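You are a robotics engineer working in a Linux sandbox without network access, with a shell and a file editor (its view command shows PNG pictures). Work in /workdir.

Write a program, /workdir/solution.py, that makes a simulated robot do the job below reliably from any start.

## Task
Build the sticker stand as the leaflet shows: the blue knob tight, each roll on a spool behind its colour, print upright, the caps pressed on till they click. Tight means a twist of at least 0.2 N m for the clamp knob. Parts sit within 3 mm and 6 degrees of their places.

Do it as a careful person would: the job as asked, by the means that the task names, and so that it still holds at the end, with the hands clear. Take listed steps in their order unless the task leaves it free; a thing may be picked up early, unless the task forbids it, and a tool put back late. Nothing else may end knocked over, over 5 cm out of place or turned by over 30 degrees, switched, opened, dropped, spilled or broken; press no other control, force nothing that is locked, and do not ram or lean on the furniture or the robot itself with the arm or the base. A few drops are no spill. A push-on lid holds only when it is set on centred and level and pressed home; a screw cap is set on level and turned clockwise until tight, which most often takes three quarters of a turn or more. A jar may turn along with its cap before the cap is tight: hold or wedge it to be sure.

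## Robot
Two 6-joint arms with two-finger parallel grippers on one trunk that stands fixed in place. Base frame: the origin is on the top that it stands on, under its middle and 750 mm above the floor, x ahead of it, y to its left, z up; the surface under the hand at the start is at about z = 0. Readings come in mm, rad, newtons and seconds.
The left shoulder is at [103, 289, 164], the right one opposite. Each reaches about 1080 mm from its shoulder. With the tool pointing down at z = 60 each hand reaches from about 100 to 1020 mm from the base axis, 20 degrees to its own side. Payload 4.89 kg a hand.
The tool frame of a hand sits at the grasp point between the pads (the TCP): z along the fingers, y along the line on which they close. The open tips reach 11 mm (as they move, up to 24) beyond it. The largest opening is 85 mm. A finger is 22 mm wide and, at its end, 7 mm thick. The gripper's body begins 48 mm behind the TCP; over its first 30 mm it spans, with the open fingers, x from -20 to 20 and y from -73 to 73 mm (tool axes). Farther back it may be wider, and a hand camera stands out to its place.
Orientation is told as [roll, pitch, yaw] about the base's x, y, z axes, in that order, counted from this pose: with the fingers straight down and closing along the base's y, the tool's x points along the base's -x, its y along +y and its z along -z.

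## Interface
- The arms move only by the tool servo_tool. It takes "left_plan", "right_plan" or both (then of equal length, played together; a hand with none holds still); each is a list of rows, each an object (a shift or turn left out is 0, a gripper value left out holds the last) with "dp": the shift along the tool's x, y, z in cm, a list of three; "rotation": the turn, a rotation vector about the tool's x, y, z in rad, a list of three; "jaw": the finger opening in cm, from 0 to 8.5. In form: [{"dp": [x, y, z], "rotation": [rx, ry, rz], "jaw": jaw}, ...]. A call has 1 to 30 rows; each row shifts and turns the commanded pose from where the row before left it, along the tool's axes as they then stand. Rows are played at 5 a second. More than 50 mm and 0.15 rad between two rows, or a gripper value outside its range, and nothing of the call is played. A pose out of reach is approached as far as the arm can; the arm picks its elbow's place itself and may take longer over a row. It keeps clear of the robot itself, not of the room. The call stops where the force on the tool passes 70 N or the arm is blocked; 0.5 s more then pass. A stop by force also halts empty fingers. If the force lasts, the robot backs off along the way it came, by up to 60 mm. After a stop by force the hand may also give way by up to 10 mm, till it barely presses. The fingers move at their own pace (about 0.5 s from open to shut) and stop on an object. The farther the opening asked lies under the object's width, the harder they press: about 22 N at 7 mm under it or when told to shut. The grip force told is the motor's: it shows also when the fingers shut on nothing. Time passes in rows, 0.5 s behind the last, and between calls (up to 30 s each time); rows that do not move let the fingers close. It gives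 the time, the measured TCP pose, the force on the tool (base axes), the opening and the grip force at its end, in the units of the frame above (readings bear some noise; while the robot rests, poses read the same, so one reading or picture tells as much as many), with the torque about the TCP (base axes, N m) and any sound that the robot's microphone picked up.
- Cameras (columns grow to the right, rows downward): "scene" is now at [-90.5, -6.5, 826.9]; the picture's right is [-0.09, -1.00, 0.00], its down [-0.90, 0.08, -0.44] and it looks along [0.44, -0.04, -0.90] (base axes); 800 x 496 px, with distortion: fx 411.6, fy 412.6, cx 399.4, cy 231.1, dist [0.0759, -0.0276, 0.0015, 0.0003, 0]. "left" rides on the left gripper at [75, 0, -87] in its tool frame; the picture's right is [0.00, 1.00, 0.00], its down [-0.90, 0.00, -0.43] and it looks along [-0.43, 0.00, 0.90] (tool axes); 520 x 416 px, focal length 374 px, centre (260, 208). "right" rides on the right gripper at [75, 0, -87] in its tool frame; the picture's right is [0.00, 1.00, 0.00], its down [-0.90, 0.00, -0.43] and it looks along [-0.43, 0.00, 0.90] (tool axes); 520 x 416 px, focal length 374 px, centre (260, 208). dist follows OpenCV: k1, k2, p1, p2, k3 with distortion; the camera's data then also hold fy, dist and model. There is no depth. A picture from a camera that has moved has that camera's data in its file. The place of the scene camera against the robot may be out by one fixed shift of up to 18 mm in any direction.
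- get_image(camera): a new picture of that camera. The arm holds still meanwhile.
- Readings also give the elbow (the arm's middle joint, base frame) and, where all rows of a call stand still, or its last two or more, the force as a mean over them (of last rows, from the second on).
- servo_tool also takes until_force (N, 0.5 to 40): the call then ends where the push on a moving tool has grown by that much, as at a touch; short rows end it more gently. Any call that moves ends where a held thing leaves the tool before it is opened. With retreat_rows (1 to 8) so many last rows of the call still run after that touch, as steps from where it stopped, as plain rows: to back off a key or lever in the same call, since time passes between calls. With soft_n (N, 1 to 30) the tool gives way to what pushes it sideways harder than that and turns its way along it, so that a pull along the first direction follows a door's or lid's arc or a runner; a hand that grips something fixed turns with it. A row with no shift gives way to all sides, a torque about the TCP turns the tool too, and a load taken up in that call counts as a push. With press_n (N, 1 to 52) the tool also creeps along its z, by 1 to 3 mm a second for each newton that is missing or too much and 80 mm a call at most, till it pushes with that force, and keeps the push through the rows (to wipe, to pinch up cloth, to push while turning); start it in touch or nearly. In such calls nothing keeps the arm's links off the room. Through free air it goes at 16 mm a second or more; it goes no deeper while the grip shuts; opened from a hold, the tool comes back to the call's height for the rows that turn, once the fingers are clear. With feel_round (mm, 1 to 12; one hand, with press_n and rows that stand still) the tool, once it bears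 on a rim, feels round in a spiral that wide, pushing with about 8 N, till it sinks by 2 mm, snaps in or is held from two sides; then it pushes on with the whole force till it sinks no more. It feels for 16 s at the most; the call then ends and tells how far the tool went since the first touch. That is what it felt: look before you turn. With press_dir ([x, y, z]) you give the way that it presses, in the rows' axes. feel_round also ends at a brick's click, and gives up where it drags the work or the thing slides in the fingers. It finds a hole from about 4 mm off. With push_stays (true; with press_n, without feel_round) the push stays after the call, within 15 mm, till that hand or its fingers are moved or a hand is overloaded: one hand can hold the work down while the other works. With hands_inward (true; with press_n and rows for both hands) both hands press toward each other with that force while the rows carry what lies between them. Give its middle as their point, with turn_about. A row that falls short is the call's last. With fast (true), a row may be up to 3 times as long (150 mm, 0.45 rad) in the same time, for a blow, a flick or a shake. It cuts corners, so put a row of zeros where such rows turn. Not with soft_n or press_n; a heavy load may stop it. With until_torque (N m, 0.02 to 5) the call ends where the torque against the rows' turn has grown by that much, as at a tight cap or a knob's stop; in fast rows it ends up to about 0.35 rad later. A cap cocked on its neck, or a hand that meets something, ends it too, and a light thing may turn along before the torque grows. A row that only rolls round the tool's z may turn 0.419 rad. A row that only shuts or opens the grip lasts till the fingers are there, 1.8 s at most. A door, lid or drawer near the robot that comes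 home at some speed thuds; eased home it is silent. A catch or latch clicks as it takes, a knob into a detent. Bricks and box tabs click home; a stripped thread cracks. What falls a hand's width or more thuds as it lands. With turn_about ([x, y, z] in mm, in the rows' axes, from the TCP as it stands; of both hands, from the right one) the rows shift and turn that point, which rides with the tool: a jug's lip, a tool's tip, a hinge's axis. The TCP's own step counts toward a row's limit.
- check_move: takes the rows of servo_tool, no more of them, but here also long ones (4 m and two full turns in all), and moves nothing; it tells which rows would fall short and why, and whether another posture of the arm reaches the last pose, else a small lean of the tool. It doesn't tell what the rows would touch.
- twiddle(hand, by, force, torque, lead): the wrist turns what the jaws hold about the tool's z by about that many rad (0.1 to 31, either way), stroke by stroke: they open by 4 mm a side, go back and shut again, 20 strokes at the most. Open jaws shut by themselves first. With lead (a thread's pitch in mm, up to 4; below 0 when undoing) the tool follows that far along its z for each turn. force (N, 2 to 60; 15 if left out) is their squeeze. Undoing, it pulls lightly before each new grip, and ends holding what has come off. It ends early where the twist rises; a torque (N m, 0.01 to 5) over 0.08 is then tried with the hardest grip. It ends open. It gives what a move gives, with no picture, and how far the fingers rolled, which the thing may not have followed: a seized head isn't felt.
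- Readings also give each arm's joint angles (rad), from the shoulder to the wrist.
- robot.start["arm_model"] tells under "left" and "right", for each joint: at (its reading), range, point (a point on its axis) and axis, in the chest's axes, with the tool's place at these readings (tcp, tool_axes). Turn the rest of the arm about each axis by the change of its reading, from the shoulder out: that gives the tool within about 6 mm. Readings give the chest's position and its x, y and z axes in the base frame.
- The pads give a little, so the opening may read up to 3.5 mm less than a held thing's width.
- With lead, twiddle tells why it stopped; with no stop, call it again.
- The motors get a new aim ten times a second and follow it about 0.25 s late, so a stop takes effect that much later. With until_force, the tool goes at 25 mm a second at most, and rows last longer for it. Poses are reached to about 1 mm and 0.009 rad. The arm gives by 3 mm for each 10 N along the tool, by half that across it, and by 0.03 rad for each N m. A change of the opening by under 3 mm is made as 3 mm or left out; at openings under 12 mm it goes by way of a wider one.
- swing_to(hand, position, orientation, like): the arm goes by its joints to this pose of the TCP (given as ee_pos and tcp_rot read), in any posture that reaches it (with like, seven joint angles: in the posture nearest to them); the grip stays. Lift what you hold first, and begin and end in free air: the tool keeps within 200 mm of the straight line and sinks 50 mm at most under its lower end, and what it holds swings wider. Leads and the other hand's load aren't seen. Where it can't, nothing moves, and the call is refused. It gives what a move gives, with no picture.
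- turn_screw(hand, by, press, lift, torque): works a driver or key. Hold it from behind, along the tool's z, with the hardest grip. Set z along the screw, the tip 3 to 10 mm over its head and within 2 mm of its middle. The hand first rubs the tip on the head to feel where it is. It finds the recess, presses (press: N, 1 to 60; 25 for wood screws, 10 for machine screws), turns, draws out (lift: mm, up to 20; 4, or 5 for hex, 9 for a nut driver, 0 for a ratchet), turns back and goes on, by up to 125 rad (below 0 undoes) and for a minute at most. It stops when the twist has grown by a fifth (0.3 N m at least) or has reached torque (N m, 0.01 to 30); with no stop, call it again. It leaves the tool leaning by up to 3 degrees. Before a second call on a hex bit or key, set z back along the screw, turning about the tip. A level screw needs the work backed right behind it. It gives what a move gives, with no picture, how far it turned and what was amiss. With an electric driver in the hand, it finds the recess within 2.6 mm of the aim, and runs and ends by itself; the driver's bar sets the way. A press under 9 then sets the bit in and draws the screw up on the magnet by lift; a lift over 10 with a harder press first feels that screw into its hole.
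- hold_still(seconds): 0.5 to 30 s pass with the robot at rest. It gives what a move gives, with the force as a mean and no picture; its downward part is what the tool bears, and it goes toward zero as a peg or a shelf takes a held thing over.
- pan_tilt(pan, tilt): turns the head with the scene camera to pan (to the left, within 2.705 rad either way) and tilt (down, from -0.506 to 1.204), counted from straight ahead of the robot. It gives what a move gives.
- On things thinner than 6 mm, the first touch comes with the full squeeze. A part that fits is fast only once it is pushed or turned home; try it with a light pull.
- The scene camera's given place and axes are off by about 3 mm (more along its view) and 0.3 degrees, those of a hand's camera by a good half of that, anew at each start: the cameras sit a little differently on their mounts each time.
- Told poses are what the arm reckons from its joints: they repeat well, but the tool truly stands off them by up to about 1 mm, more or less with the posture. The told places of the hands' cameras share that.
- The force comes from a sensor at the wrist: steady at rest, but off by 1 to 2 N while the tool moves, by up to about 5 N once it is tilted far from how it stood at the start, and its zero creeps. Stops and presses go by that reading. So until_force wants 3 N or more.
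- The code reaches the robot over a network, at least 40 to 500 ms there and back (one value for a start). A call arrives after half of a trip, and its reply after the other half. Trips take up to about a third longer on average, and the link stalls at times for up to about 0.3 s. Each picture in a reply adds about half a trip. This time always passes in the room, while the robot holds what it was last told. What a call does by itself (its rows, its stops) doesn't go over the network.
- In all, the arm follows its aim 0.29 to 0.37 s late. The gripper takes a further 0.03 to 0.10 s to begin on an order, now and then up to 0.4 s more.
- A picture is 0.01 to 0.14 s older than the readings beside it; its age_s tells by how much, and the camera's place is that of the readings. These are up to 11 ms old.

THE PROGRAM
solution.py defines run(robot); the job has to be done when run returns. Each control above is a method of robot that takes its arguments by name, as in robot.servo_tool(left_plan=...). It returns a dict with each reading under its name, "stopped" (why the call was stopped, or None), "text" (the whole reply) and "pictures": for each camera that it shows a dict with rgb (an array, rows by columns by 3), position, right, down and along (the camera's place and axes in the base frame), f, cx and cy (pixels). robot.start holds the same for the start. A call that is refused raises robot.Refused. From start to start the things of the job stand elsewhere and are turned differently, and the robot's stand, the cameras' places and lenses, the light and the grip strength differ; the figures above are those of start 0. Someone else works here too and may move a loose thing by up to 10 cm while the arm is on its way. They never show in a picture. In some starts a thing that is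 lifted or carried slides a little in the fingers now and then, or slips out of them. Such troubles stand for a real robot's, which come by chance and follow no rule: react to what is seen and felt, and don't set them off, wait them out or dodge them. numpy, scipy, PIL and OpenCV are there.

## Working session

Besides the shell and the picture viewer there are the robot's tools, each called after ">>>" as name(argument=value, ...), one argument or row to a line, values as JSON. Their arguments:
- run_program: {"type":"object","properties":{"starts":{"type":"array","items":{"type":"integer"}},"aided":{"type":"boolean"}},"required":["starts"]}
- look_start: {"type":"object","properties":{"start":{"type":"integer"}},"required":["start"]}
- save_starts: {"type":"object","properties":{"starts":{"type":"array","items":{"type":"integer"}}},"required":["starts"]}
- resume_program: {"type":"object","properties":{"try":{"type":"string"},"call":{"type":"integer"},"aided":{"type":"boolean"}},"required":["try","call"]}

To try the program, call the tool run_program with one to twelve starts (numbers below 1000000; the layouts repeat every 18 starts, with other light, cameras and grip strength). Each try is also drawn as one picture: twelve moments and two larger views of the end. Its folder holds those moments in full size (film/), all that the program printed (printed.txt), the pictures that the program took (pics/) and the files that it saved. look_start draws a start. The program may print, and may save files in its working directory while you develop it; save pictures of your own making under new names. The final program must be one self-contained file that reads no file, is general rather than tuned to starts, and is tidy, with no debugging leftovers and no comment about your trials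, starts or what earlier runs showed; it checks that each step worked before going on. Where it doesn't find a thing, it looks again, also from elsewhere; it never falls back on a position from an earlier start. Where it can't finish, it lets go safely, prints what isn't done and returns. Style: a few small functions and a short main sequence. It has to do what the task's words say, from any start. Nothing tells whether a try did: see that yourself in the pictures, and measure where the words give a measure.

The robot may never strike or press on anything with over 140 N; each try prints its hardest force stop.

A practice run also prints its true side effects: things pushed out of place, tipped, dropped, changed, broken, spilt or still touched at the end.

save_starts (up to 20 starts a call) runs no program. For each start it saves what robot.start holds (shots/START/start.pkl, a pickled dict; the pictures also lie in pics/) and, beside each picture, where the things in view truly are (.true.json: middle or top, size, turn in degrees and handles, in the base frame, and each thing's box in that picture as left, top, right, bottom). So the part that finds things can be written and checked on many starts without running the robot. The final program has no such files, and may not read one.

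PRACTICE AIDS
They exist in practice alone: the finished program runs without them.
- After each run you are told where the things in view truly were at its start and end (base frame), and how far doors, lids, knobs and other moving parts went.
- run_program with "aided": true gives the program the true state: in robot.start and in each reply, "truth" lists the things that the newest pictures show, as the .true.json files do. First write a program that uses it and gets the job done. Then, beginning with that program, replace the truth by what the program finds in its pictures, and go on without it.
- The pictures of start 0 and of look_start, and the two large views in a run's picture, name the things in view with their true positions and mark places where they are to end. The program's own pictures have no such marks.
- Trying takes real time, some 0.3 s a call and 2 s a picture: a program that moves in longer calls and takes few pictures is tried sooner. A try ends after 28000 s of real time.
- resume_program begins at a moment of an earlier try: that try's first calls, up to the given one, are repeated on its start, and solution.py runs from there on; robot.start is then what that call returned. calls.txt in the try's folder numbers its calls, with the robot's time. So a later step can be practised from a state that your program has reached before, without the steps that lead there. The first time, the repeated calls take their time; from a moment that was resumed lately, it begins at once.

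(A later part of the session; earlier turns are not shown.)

View /workdir/pics/m0.png

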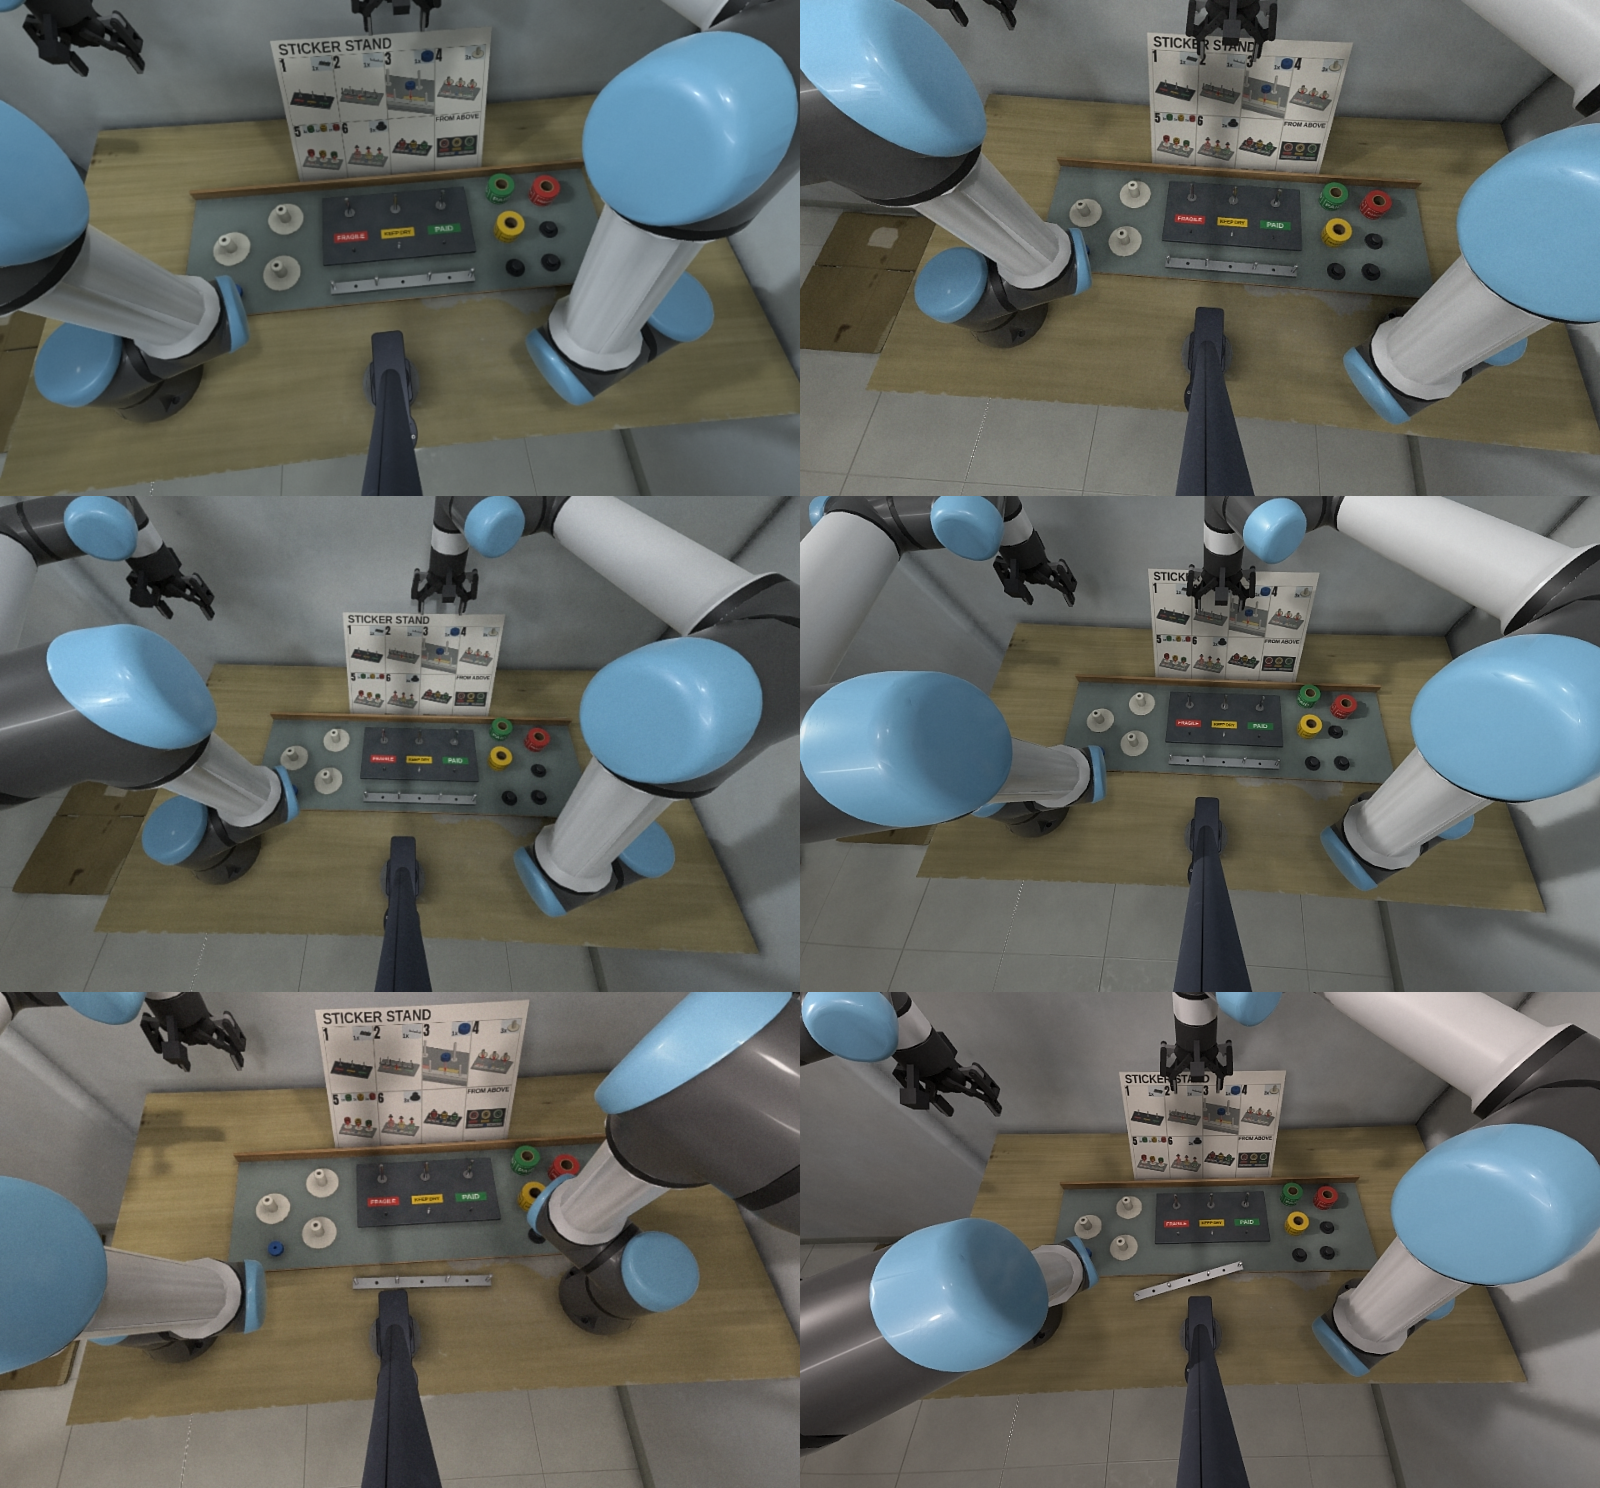

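View /workdir/pics/m1.png

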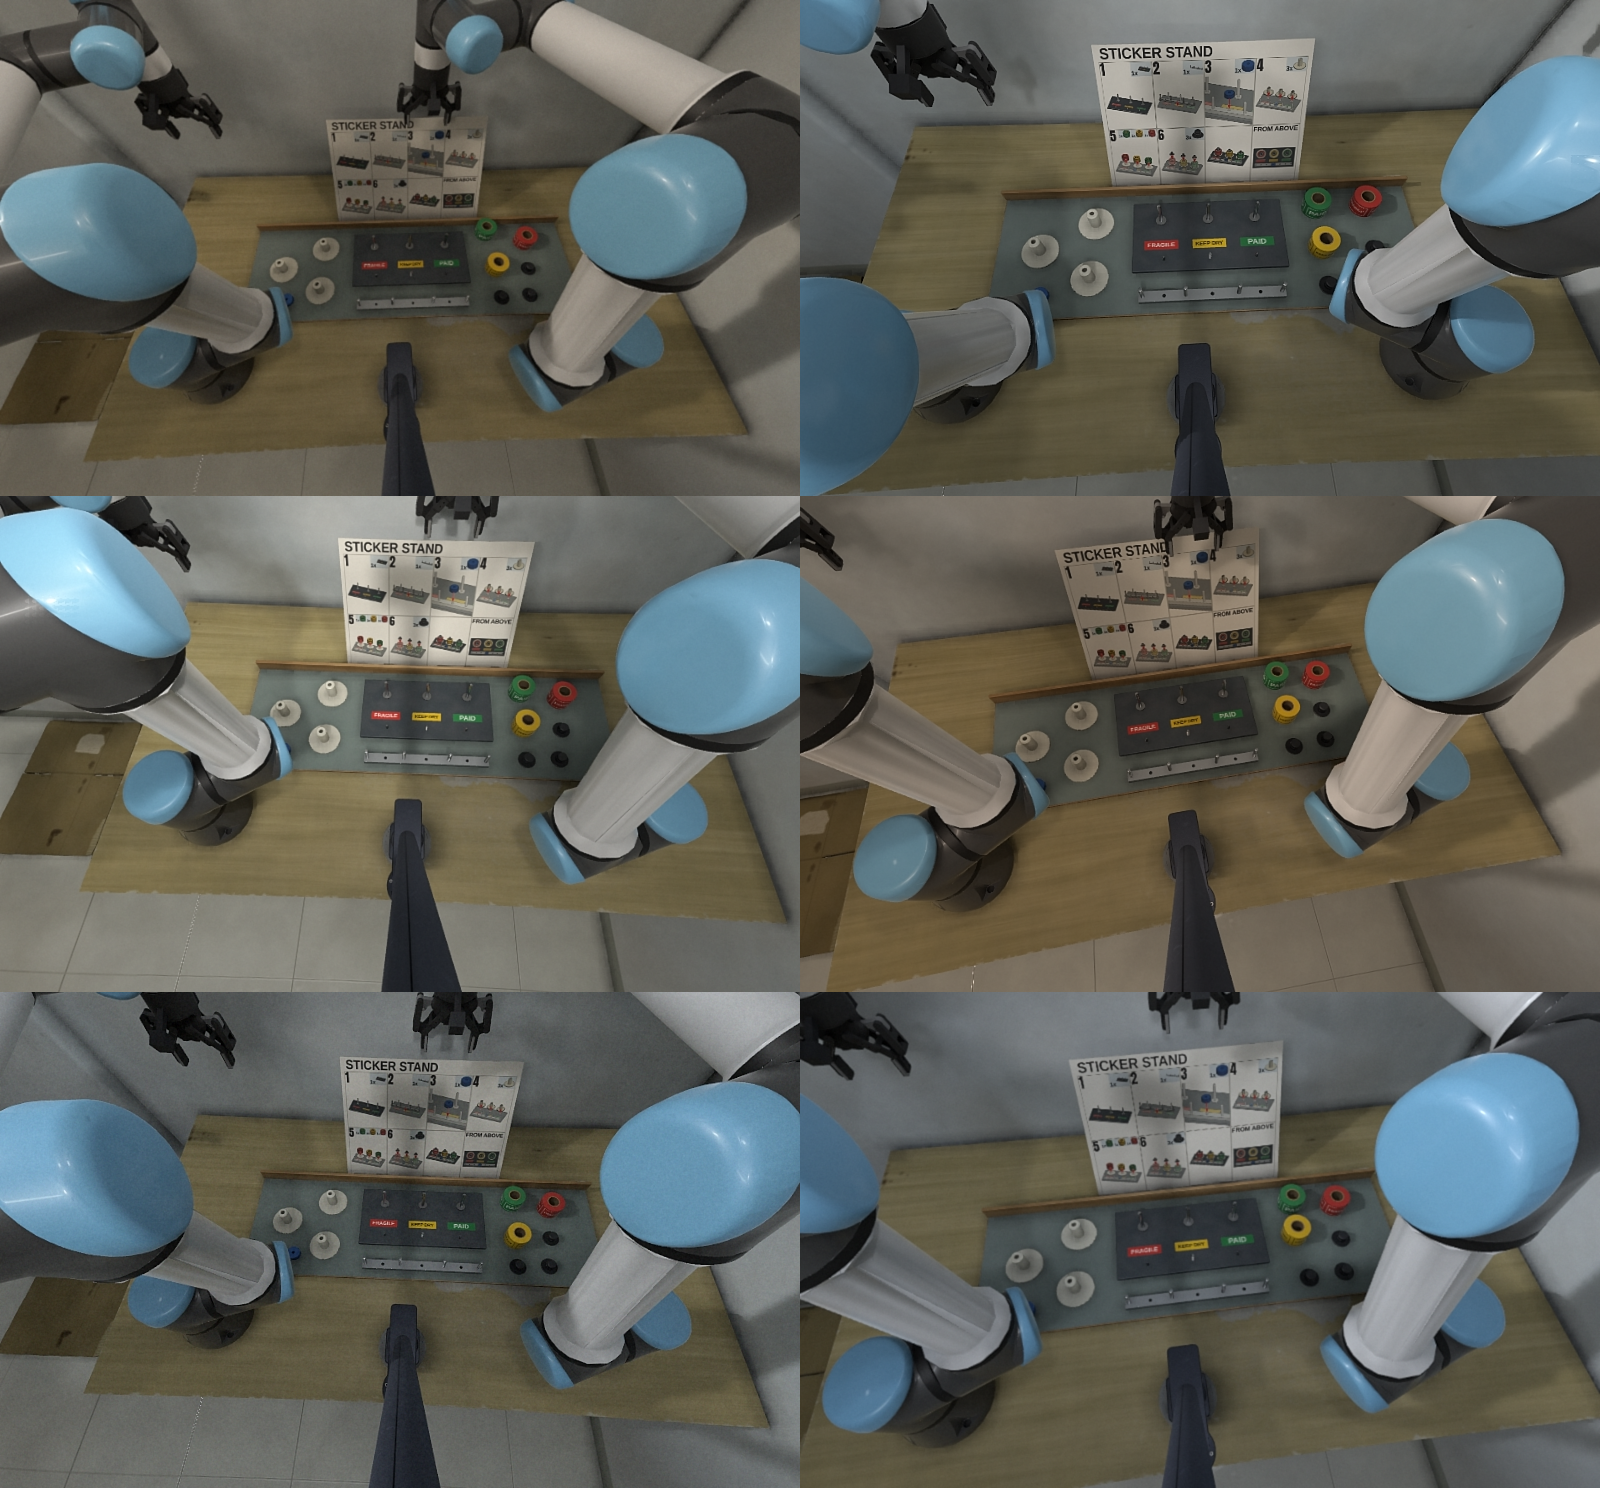

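View /workdir/pics/m2.png

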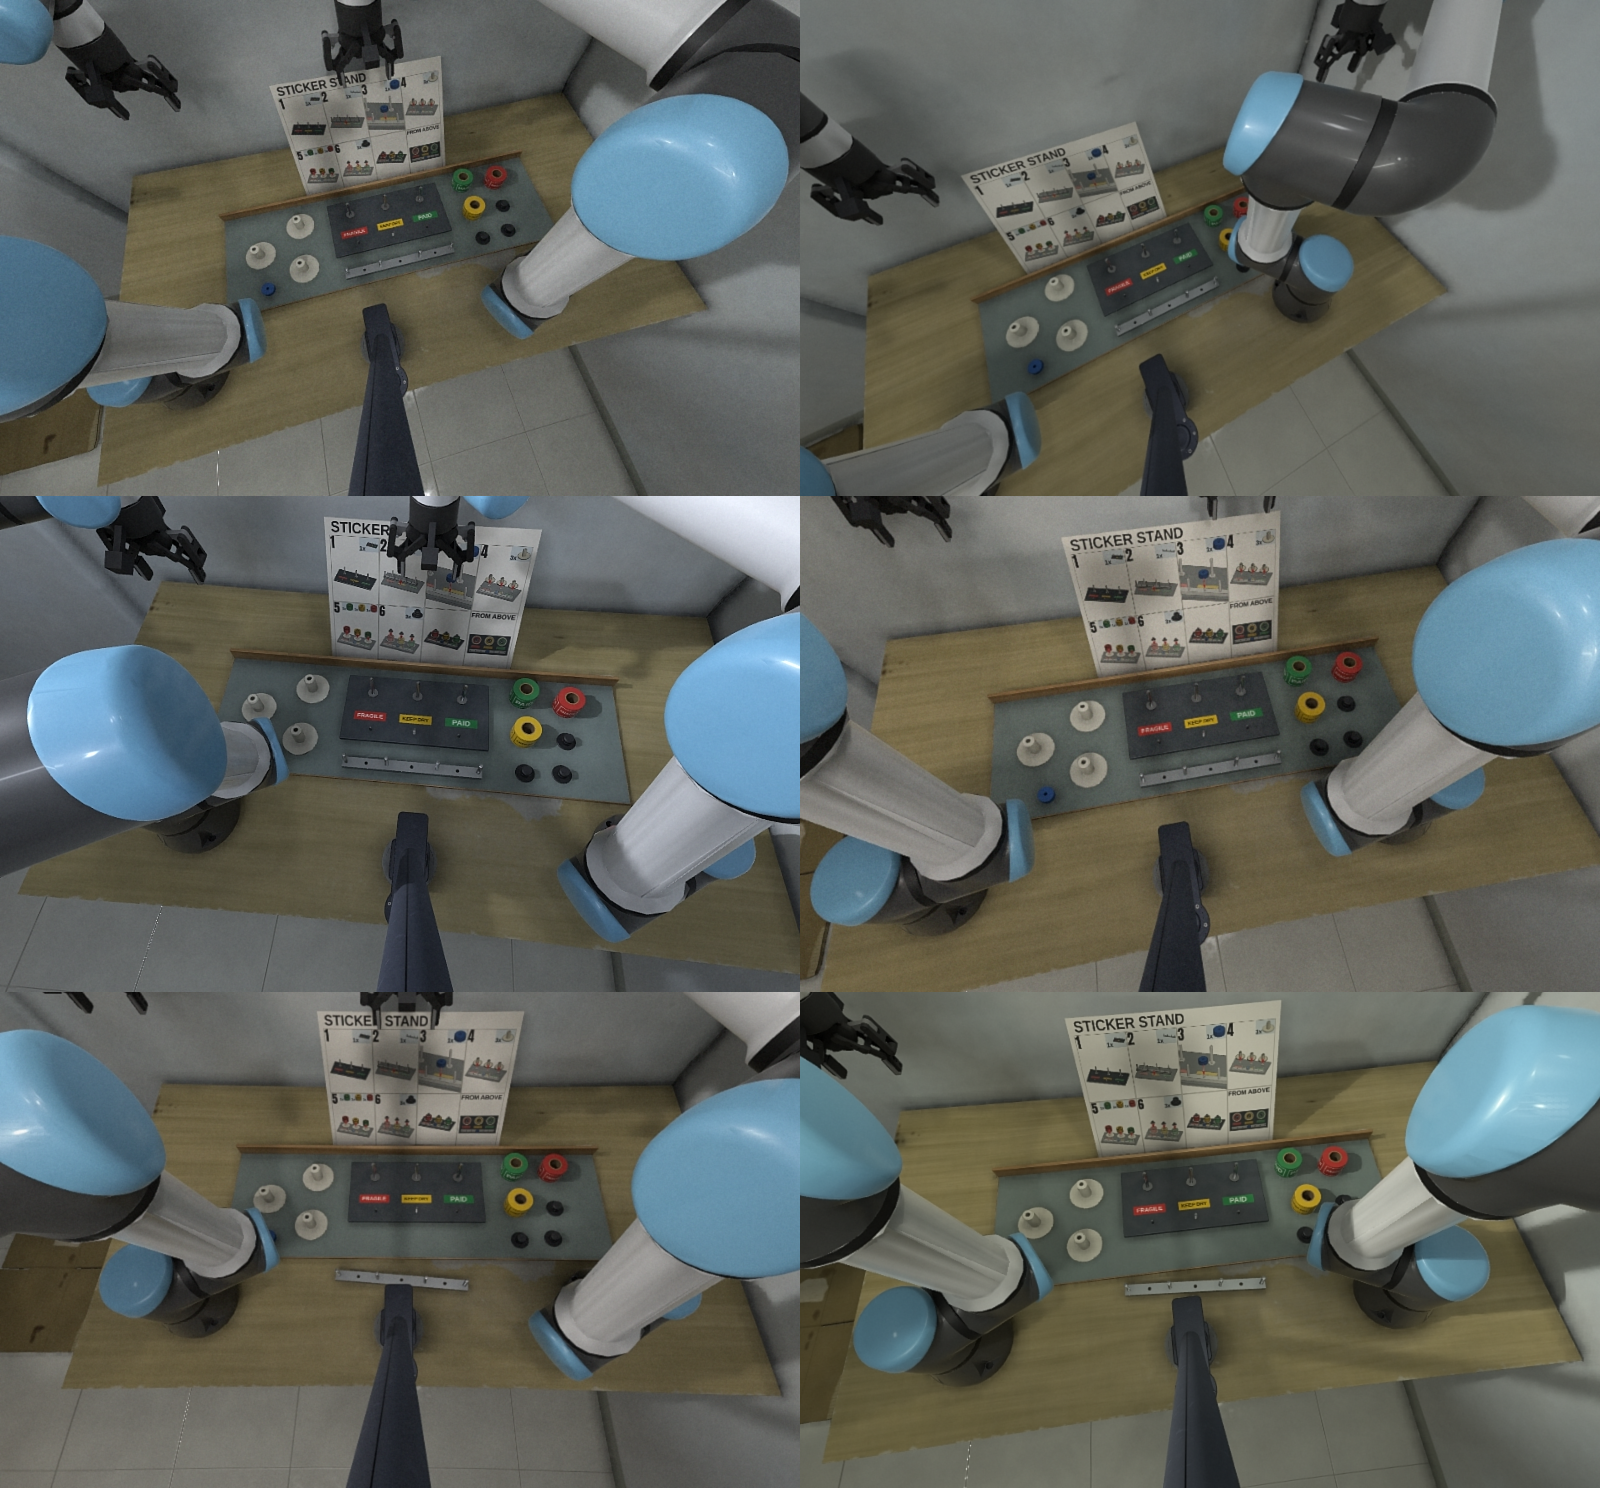

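```bash
cd /workdir; cat > show_truth.py <<'E'
import json,pickle,sys
ref={}
for th in json.load(open(f'shots/0/pics/000_scene.true.json'))['things']: ref.setdefault(th['name'],[]).append(th['centre'])
for s in range(18):
    t=json.load(open(f'shots/{s}/pics/000_scene.true.json'))
    d=pickle.load(open(f'shots/{s}/start.pkl','rb'))
    print('---',s, d['left_ee_pos'],d['left_tcp_rot'],d['right_ee_pos'], d['right_tcp_rot'],d['head pan, tilt'],len(t['things']))
    for th in sorted(t['things'],key=lambda a:a['name']):
        if th['centre'] not in ref[th['name']] or th['yaw']!=-90 or th['tilt']:
            print('  ',th['name'],th['centre'],th['yaw'],th['tilt'])
E
python3 show_truth.py
```

```text
--- 0 [539.0, 434.3, 277.4] [-0.002, 0.0, -0.002] [557.6, -63.1, 314.9] [0.0, 0.0, 0.0] [-0.094, 1.117] 14
--- 1 [556.3, 471.9, 299.5] [-0.002, 0.0, 0.002] [474.7, 0.7, 334.5] [0.002, 0.0, 0.001] [0.077, 1.138] 14
--- 2 [508.9, 500.9, 322.1] [-0.002, -0.002, 0.002] [555.3, -79.6, 314.5] [0.0, 0.0, 0.0] [0.028, 1.025] 14
   green sticker roll [397.0, -275.0, 28.0] 134.0 0
   yellow sticker roll [303.0, -259.0, 28.0] -2.0 0
--- 3 [463.4, 373.8, 282.8] [-0.002, 0.0, 0.002] [474.7, -10.5, 274.7] [0.0, 0.0, 0.0] [0.049, 1.134] 13
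   green sticker roll [394.0, -277.0, 28.0] 110.0 0
   spindle cap [295.0, -347.0, 19.0] -108.0 0
   yellow sticker roll [298.0, -270.0, 28.0] 154.0 0
--- 4 [472.9, 302.6, 265.4] [0.0, 0.0, 0.0] [407.0, -644.5, 383.5] [0.0, 0.0, 0.0] [-0.063, 1.173] 10
   clamp knob [200.0, 245.0, 17.0] -90.0 0
   green sticker roll [380.0, -325.0, 28.0] -90.0 0
   guide bar [110.0, -62.0, 26.0] -92.0 0
   leaflet [545.0, -90.0, 133.0] -90.0 0
   red sticker roll [351.0, -408.0, 28.0] 2.0 0
   roll spool [360.0, 150.0, 32.0] -90.0 0
   roll spool [235.0, 155.0, 32.0] -90.0 0
   roll spool [300.0, 260.0, 32.0] -90.0 0
   spindle cap [200.0, -325.0, 19.0] -90.0 0
   yellow sticker roll [285.0, -325.0, 28.0] -90.0 0
--- 5 [405.5, 442.3, 339.5] [-0.002, 0.002, 0.0] [474.8, -4.4, 331.6] [0.0, 0.0, 0.0] [-0.03, 1.122] 14
   clamp knob [215.0, 304.0, 17.0] -96.0 0
   guide bar [133.0, 26.0, 32.0] 105.0 7
   leaflet [549.0, -21.0, 133.0] -91.0 0
--- 6 [513.0, 447.7, 302.0] [0.0, 0.0, 0.0] [554.2, -86.0, 292.9] [0.002, 0.002, -0.002] [-0.03, 1.021] 14
   clamp knob [209.0, 285.0, 17.0] -56.0 0
   green sticker roll [398.0, -264.0, 28.0] 21.0 0
--- 7 [432.3, 357.6, 306.9] [0.0, -0.002, 0.0] [497.4, -495.3, 433.0] [0.002, -0.002, 0.0] [-0.044, 1.091] 10
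   red sticker roll [380.0, -380.0, 28.0] -31.0 0
   spindle cap [276.0, -384.0, 19.0] 8.0 0
--- 8 [516.1, 527.9, 251.1] [0.0, 0.0, 0.0] [557.3, -68.5, 322.3] [0.002, -0.002, 0.0] [0.042, 1.136] 14
--- 9 [555.0, 565.5, 318.5] [0.0, 0.0, 0.0] [550.8, -103.6, 277.7] [0.0, -0.002, 0.002] [-0.162, 1.133] 14
--- 10 [506.5, 421.6, 314.9] [0.0, 0.0, 0.0] [556.8, -68.6, 332.7] [0.0, 0.0, 0.0] [0.044, 1.122] 14
   clamp knob [207.0, 275.0, 17.0] 17.0 0
   yellow sticker roll [274.0, -276.0, 28.0] 73.0 0
--- 11 [567.5, 473.6, 297.2] [0.0, -0.002, 0.0] [555.4, -79.7, 356.3] [0.0, 0.0, 0.0] [-0.127, 1.068] 14
   leaflet [549.0, -53.0, 133.0] -89.0 0
   yellow sticker roll [302.0, -267.0, 28.0] -64.0 0
--- 12 [503.0, 329.5, 332.3] [0.0, 0.0, 0.002] [466.0, -91.3, 354.8] [0.0, -0.002, 0.001] [-0.248, 1.129] 14
   clamp knob [200.0, 245.0, 17.0] -90.0 0
   green sticker roll [380.0, -325.0, 28.0] -90.0 0
   guide bar [188.0, -90.0, 34.0] -90.0 0
   leaflet [545.0, -90.0, 133.0] -90.0 0
   red sticker roll [365.0, -420.0, 28.0] -90.0 0
   roll spool [360.0, 150.0, 32.0] -90.0 0
   roll spool [235.0, 155.0, 32.0] -90.0 0
   roll spool [300.0, 260.0, 32.0] -90.0 0
   spindle cap [200.0, -325.0, 19.0] -90.0 0
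   spindle cap [205.0, -400.0, 19.0] -90.0 0
   spindle cap [280.0, -415.0, 19.0] -90.0 0
   sticker kit board [295.0, -90.0, 19.0] -90.0 0
   sticker stand base [320.0, -90.0, 45.0] -90.0 0
   yellow sticker roll [285.0, -325.0, 28.0] -90.0 0
--- 13 [480.1, 288.8, 328.2] [0.0, 0.0, -0.002] [402.7, -652.4, 378.6] [-0.001, 0.0, 0.0] [-0.473, 1.021] 10
   clamp knob [200.0, 245.0, 17.0] -90.0 0
   green sticker roll [380.0, -325.0, 28.0] -90.0 0
   guide bar [188.0, -90.0, 34.0] -90.0 0
   leaflet [547.0, 10.0, 133.0] -90.0 0
   red sticker roll [365.0, -420.0, 28.0] -90.0 0
   roll spool [374.0, 152.0, 32.0] -99.0 0
   roll spool [235.0, 155.0, 32.0] -90.0 0
   roll spool [300.0, 260.0, 32.0] -90.0 0
   spindle cap [200.0, -325.0, 19.0] -90.0 0
   yellow sticker roll [285.0, -325.0, 28.0] -90.0 0
--- 14 [418.4, 456.0, 270.7] [0.0, 0.0, 0.0] [475.3, 8.2, 269.9] [0.002, -0.002, -0.002] [0.093, 1.133] 13
   green sticker roll [380.0, -225.0, 28.0] -90.0 0
   guide bar [188.0, 10.0, 34.0] -90.0 0
   leaflet [545.0, 10.0, 133.0] -90.0 0
   red sticker roll [365.0, -320.0, 28.0] -90.0 0
   roll spool [360.0, 250.0, 32.0] -90.0 0
   roll spool [235.0, 255.0, 32.0] -90.0 0
   roll spool [300.0, 360.0, 32.0] -90.0 0
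   spindle cap [200.0, -225.0, 19.0] -90.0 0
   spindle cap [205.0, -300.0, 19.0] -90.0 0
   spindle cap [280.0, -315.0, 19.0] -90.0 0
   sticker kit board [295.0, 10.0, 19.0] -90.0 0
   sticker stand base [320.0, 10.0, 45.0] -90.0 0
   yellow sticker roll [285.0, -225.0, 28.0] -90.0 0
--- 15 [593.5, 349.5, 300.7] [0.0, -0.002, -0.002] [525.2, -198.4, 339.5] [0.0, -0.002, 0.0] [-0.171, 1.121] 14
   clamp knob [194.0, 237.0, 17.0] -4.0 0
   green sticker roll [380.0, -325.0, 28.0] -90.0 0
   guide bar [188.0, -90.0, 34.0] -90.0 0
   leaflet [545.0, -90.0, 133.0] -90.0 0
   red sticker roll [370.0, -436.0, 28.0] -2.0 0
   roll spool [360.0, 150.0, 32.0] -90.0 0
   roll spool [235.0, 155.0, 32.0] -90.0 0
   roll spool [300.0, 260.0, 32.0] -90.0 0
   spindle cap [200.0, -325.0, 19.0] -90.0 0
   spindle cap [205.0, -400.0, 19.0] -90.0 0
   spindle cap [289.0, -414.0, 19.0] 52.0 0
   sticker kit board [295.0, -90.0, 19.0] -90.0 0
   sticker stand base [320.0, -90.0, 45.0] -90.0 0
   yellow sticker roll [285.0, -325.0, 28.0] -90.0 0
--- 16 [501.2, 490.8, 344.3] [0.0, 0.0, -0.001] [474.6, -10.1, 347.5] [0.0, 0.0, 0.0] [0.01, 1.18] 14
   guide bar [105.0, -6.0, 26.0] -94.0 0
   red sticker roll [377.0, -366.0, 28.0] 35.0 0
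--- 17 [516.1, 512.8, 256.4] [0.0, 0.002, 0.0] [497.9, -482.6, 424.1] [0.0, 0.0, 0.0] [-0.12, 1.161] 9
   green sticker roll [374.0, -268.0, 28.0] -169.0 0
   guide bar [115.0, -21.0, 26.0] -94.0 0
   spindle cap [267.0, -378.0, 19.0] 32.0 0
   yellow sticker roll [276.0, -287.0, 28.0] 103.0 0
```

```bash
mkdir -p /workdir/dev; cd /workdir; cat > dev/lib0.py <<'E'
import numpy as np, cv2, pickle
from scipy.spatial.transform import Rotation as Rot
DOWN = np.diag([-1., 1., -1.])
def ori(yaw=0., pitch=0., roll=0.):
    return Rot.from_euler('xyz', [roll, pitch, yaw]).as_matrix() @ DOWN
class Arm:
    def __init__(s, robot, side):
        s.robot, s.side = robot, side
        s.take(robot.start)
    def take(s, r):
        s.r = r
        s.p = np.array(r[s.side+'_ee_pos'], float)
        ro, pi, ya = r[s.side+'_tcp_rot']
        s.R = ori(ya, pi, ro)
        s.f = np.array(r[s.side+'_ft_force'], float)
        s.w = r[s.side+'_width']
        return r
    def rows(s, p, R, step=40., rstep=0.13, jaw=None):
        p = np.array(p, float)
        rv = Rot.from_matrix(s.R.T @ R).as_rotvec()
        n = int(max(1, np.ceil(np.linalg.norm(p - s.p)/step), np.ceil(np.linalg.norm(rv)/rstep)))
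        out = []
        Rc = s.R
        for i in range(n):
            row = {'dp': (Rc.T @ (p - s.p)/n/10).tolist(), 'rotation': (rv/n).tolist()}
            if jaw is not None: row['jaw'] = jaw/10
            out.append(row)
            Rc = Rc @ Rot.from_rotvec(rv/n).as_matrix()
        return out
    def go(s, p, R=None, step=40., jaw=None, **kw):
        R = s.R if R is None else R
        rows = s.rows(p, R, step, jaw=jaw)
        while rows:
            r = s.robot.servo_tool(**{s.side+'_plan': rows[:30]}, **kw)
            rows = rows[30:]
            s.take(r)
            if r['stopped']: break
        print(s.side, 'go', np.round(p,1), '->', s.p, r[s.side+'_tcp_rot'], 'f', s.f, 'w', s.w, r['stopped'], 't', r['clock'])
        return r
    def jaw(s, w):
        r = s.take(s.robot.servo_tool(**{s.side+'_plan': [{'jaw': w/10}]}))
        print(s.side, 'jaw', w, s.w, r[s.side+'_finger_force'], s.f)
        return r
    def look(s):
        return s.robot.get_image(camera=s.side)['pictures'][s.side]
E
cat dev/lib0.py > solution.py; cat >> solution.py <<'E'
def run(robot):
    L, R = Arm(robot,'left'), Arm(robot,'right')
    r = R.go([400,-63,330]); print(r['text']); print(r.keys(), r['pictures'].keys())
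    for y in (110,10,-90,-190):
        for x,z in ((475,265),(400,150)):
            R.go([x,y,z], ori(0,-0.5)); R.look()
    R.go([330,-40,200], ori()); R.look()
    R.go([200,-40,150], ori()); R.look()
    R.go([330,-40,130], ori()); R.look()
    R.go([350,-300,150], ori()); R.look()
    R.go([240,-300,100], ori()); R.look()
    L.go([300,250,150], ori()); L.look()
    L.go([230,250,100], ori()); L.look()
    r=robot.get_image(camera='scene'); print(r['text'])
E
```

```text
(no output)
```

>>> run_program(
  starts=[0],
  aided=true,
)

```text
start 0: the program ran to its end; ended at 34 s after 32 calls; force stops 0; side effects: none; picture: runs/002_start0/film.png
truly, at the start (base frame, mm): roll spool middle [360.0, 200.0, 32.0], turned -90.0 degrees; red sticker roll middle [365.0, -370.0, 28.0], turned -90.0 degrees; roll spool middle [235.0, 205.0, 32.0], turned -90.0 degrees; yellow sticker roll middle [285.0, -275.0, 28.0], turned -90.0 degrees; roll spool middle [300.0, 310.0, 32.0], turned -90.0 degrees; green sticker roll middle [380.0, -275.0, 28.0], turned -90.0 degrees; guide bar middle [188.0, -40.0, 34.0], turned -90.0 degrees; spindle cap middle [200.0, -275.0, 19.0], turned -90.0 degrees; spindle cap middle [205.0, -350.0, 19.0], turned -90.0 degrees; spindle cap middle [280.0, -365.0, 19.0], turned -90.0 degrees; clamp knob middle [200.0, 295.0, 17.0], turned -90.0 degrees; leaflet middle [545.0, -40.0, 133.0], turned -90.0 degrees; sticker stand base middle [320.0, -40.0, 45.0], turned -90.0 degrees; sticker kit board middle [295.0, -40.0, 19.0], turned -90.0 degrees
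truly, at the end (base frame, mm): roll spool middle [360.0, 200.0, 32.0], turned -90.0 degrees; red sticker roll middle [365.0, -370.0, 28.0], turned -90.0 degrees; roll spool middle [235.0, 205.0, 32.0], turned -90.0 degrees; yellow sticker roll middle [285.0, -275.0, 28.0], turned -90.0 degrees; roll spool middle [300.0, 310.0, 32.0], turned -90.0 degrees; green sticker roll middle [380.0, -275.0, 28.0], turned -90.0 degrees; guide bar middle [188.0, -40.0, 34.0], turned -90.0 degrees; spindle cap middle [200.0, -275.0, 19.0], turned -90.0 degrees; spindle cap middle [205.0, -350.0, 19.0], turned -90.0 degrees; spindle cap middle [280.0, -365.0, 19.0], turned -90.0 degrees; clamp knob middle [200.0, 295.0, 17.0], turned -90.0 degrees; sticker stand base middle [320.0, -40.0, 45.0], turned -90.0 degrees; sticker kit board middle [295.0, -40.0, 19.0], turned -90.0 degrees; leaflet middle [545.0, -40.0, 133.0], turned -90.0 degrees
0.0, -0.003, 0.0]
right_ft_force: [0.4, 0.2, 0.0]
right_moment: [-0.03, 0.07, -0.02]
right_width: 85.1
right_finger_force: 0.0
right_joint angles: [0.534, -0.044, 0.0, 1.658, 1.618, 1.573, 0.534]
right_elbow: [41.1, -423.1, 588.9]
right joints allow a turn about the tool's z of: [2.443, -3.491]
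chest position: [-0.0, -0.1, 163.8]
chest axes: [[1.0, -0.0001, 0.0], [0.0001, 1.0, 0.0], [0.0, 0.0, 1.0]]
head pan, tilt: [-0.094, 1.117]
dict_keys(['stopped', 'text', 'clock', 'left_ee_pos', 'left_tcp_rot', 'left_ft_force', 'left_moment', 'left_width', 'left_finger_force', 'left_joint angles', 'left_elbow', 'right_ee_pos', 'right_tcp_rot', 'right_ft_force', 'right_moment', 'right_width', 'right_finger_force', 'right_joint angles', 'right_elbow', "right joints allow a turn about the tool's z of", 'chest position', 'chest axes', 'head pan, tilt', 'truth', 'pictures']) dict_keys([])
right go [475 110 265] -> [474.6 110.4 264.9] [-0.002, -0.494, -0.003] f [ 0.1  1.2 -1.4] w 85.1 None t 3.5
right go [400 110 150] -> [400.5 109.9 149.8] [0.0, -0.506, 0.001] f [ 0.5  1.  -1.3] w 85.1 None t 5.4
right go [475  10 265] -> [475.7  10.1 264.8] [0.007, -0.494, 0.0] f [ 0.1  1.2 -1.2] w 85.1 None t 7.6
right go [400  10 150] -> [400.6   9.2 149.8] [-0.005, -0.506, 0.006] f [ 0.4  1.5 -1. ] w 85.1 None t 9.5
right go [475 -90 265] -> [474.8 -89.6 264.4] [0.0, -0.501, -0.004] f [ 0.   1.3 -1.2] w 85.1 None t 11.9
right go [400 -90 150] -> [399.9 -90.2 151. ] [0.0, -0.503, -0.004] f [ 0.7  0.7 -0.9] w 85.1 None t 13.8
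right go [ 475 -190  265] -> [ 475.6 -190.1  264.1] [0.001, -0.498, 0.002] f [ 0.4  1.1 -1.4] w 85.1 None t 16.0
right go [ 400 -190  150] -> [ 400.  -190.2  150.9] [0.0, -0.501, 0.002] f [ 0.7  0.9 -1.1] w 85.1 None t 18.0
right go [330 -40 200] -> [330.2 -39.6 200.1] [-0.005, 0.004, 0.0] f [ 0.  -0.4  0. ] w 85.1 None t 20.1
right go [200 -40 150] -> [200.  -40.3 149.7] [0.005, -0.002, 0.0] f [ 0.6  0.  -0.1] w 85.1 None t 22.2
right go [330 -40 130] -> [330.7 -39.8 129.9] [0.005, 0.003, 0.002] f [-0.3  0.1  0. ] w 85.1 None t 24.2
right go [ 350 -300  150] -> [ 348.3 -299.6  150.9] [0.0, 0.005, 0.002] f [ 0.2 -0.2 -0.7] w 85.1 None t 26.8
right go [ 240 -300  100] -> [ 244.2 -300.   101.7] [-0.005, -0.007, -0.009] f [ 0.8  0.2 -0.2] w 85.1 None t 28.5
left go [300 250 150] -> [300.  250.3 149.8] [0.002, -0.002, 0.0] f [ 0.9 -0.7 -0.5] w 85.1 None t 31.4
left go [230 250 100] -> [230.1 250.1 100.2] [0.0, -0.002, -0.002] f [ 1.1 -0.7  0.1] w 85.1 None t 33.2
taken
```

```bash
cd /workdir; ls runs/002_start0 runs/002_start0/pics; cat runs/002_start0/calls.txt | head -20; cat > dev/mont.py <<'E'
import cv2,sys,numpy as np
# usage: mont.py out cols scale rot files...
out,cols,sc,rot=sys.argv[1],int(sys.argv[2]),float(sys.argv[3]),int(sys.argv[4])
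ims=[]
for f in sys.argv[5:]:
    i=cv2.imread(f)
    if rot: i=i[::-1,::-1].copy()
    i=cv2.resize(i,None,fx=sc,fy=sc,interpolation=cv2.INTER_CUBIC if sc>1 else cv2.INTER_AREA)
    cv2.putText(i,f.split('/')[-1][:22],(3,14),0,0.5,(0,255,255),1)
    ims.append(i)
h=max(i.shape[0] for i in ims);w=max(i.shape[1] for i in ims)
ims=[np.pad(i,((0,h-i.shape[0]),(0,w-i.shape[1]),(0,0))) for i in ims]
while len(ims)%cols: ims.append(ims[0]*0)
cv2.imwrite(out,np.vstack([np.hstack(ims[k:k+cols]) for k in range(0,len(ims),cols)]))
E
```

```text
runs/002_start0:
calls.txt
film
film.png
pics
printed.txt
solution.py

runs/002_start0/pics:
000_left.json
000_left.png
000_right.json
000_right.png
000_scene.json
000_scene.png
003_right.json
003_right.png
006_right.json
006_right.png
008_right.json
008_right.png
010_right.json
010_right.png
013_right.json
013_right.png
015_right.json
015_right.png
017_right.json
017_right.png
020_right.json
020_right.png
022_right.json
022_right.png
024_right.json
024_right.png
027_right.json
027_right.png
029_right.json
029_right.png
031_right.json
031_right.png
034_left.json
034_left.png
036_left.json
036_left.png
037_scene.json
037_scene.png
1 1.6 s servo_tool
2 3.5 s servo_tool
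3 3.7 s get_image
4 5.4 s servo_tool
5 5.6 s get_image
6 7.6 s servo_tool
7 7.8 s get_image
8 9.5 s servo_tool
9 9.7 s get_image
10 11.9 s servo_tool
11 12.1 s get_image
12 13.8 s servo_tool
13 14.0 s get_image
14 16.0 s servo_tool
15 16.2 s get_image
16 18.0 s servo_tool
17 18.2 s get_image
18 20.1 s servo_tool
19 20.5 s get_image
20 22.2 s servo_tool
```

```bash
cd /workdir; P=runs/002_start0/pics; python3 dev/mont.py pics/a.png 2 1.7 1 $P/003_right.png $P/008_right.png $P/013_right.png $P/017_right.png;  python3 dev/mont.py pics/b.png 2 1.7 1 $P/006_right.png $P/010_right.png $P/015_right.png $P/020_right.png; python3 dev/mont.py pics/c.png 3 1.2 1 $P/022_right.png $P/024_right.png $P/027_right.png $P/029_right.png $P/031_right.png $P/036_left.png
```

```text
(no output)
```

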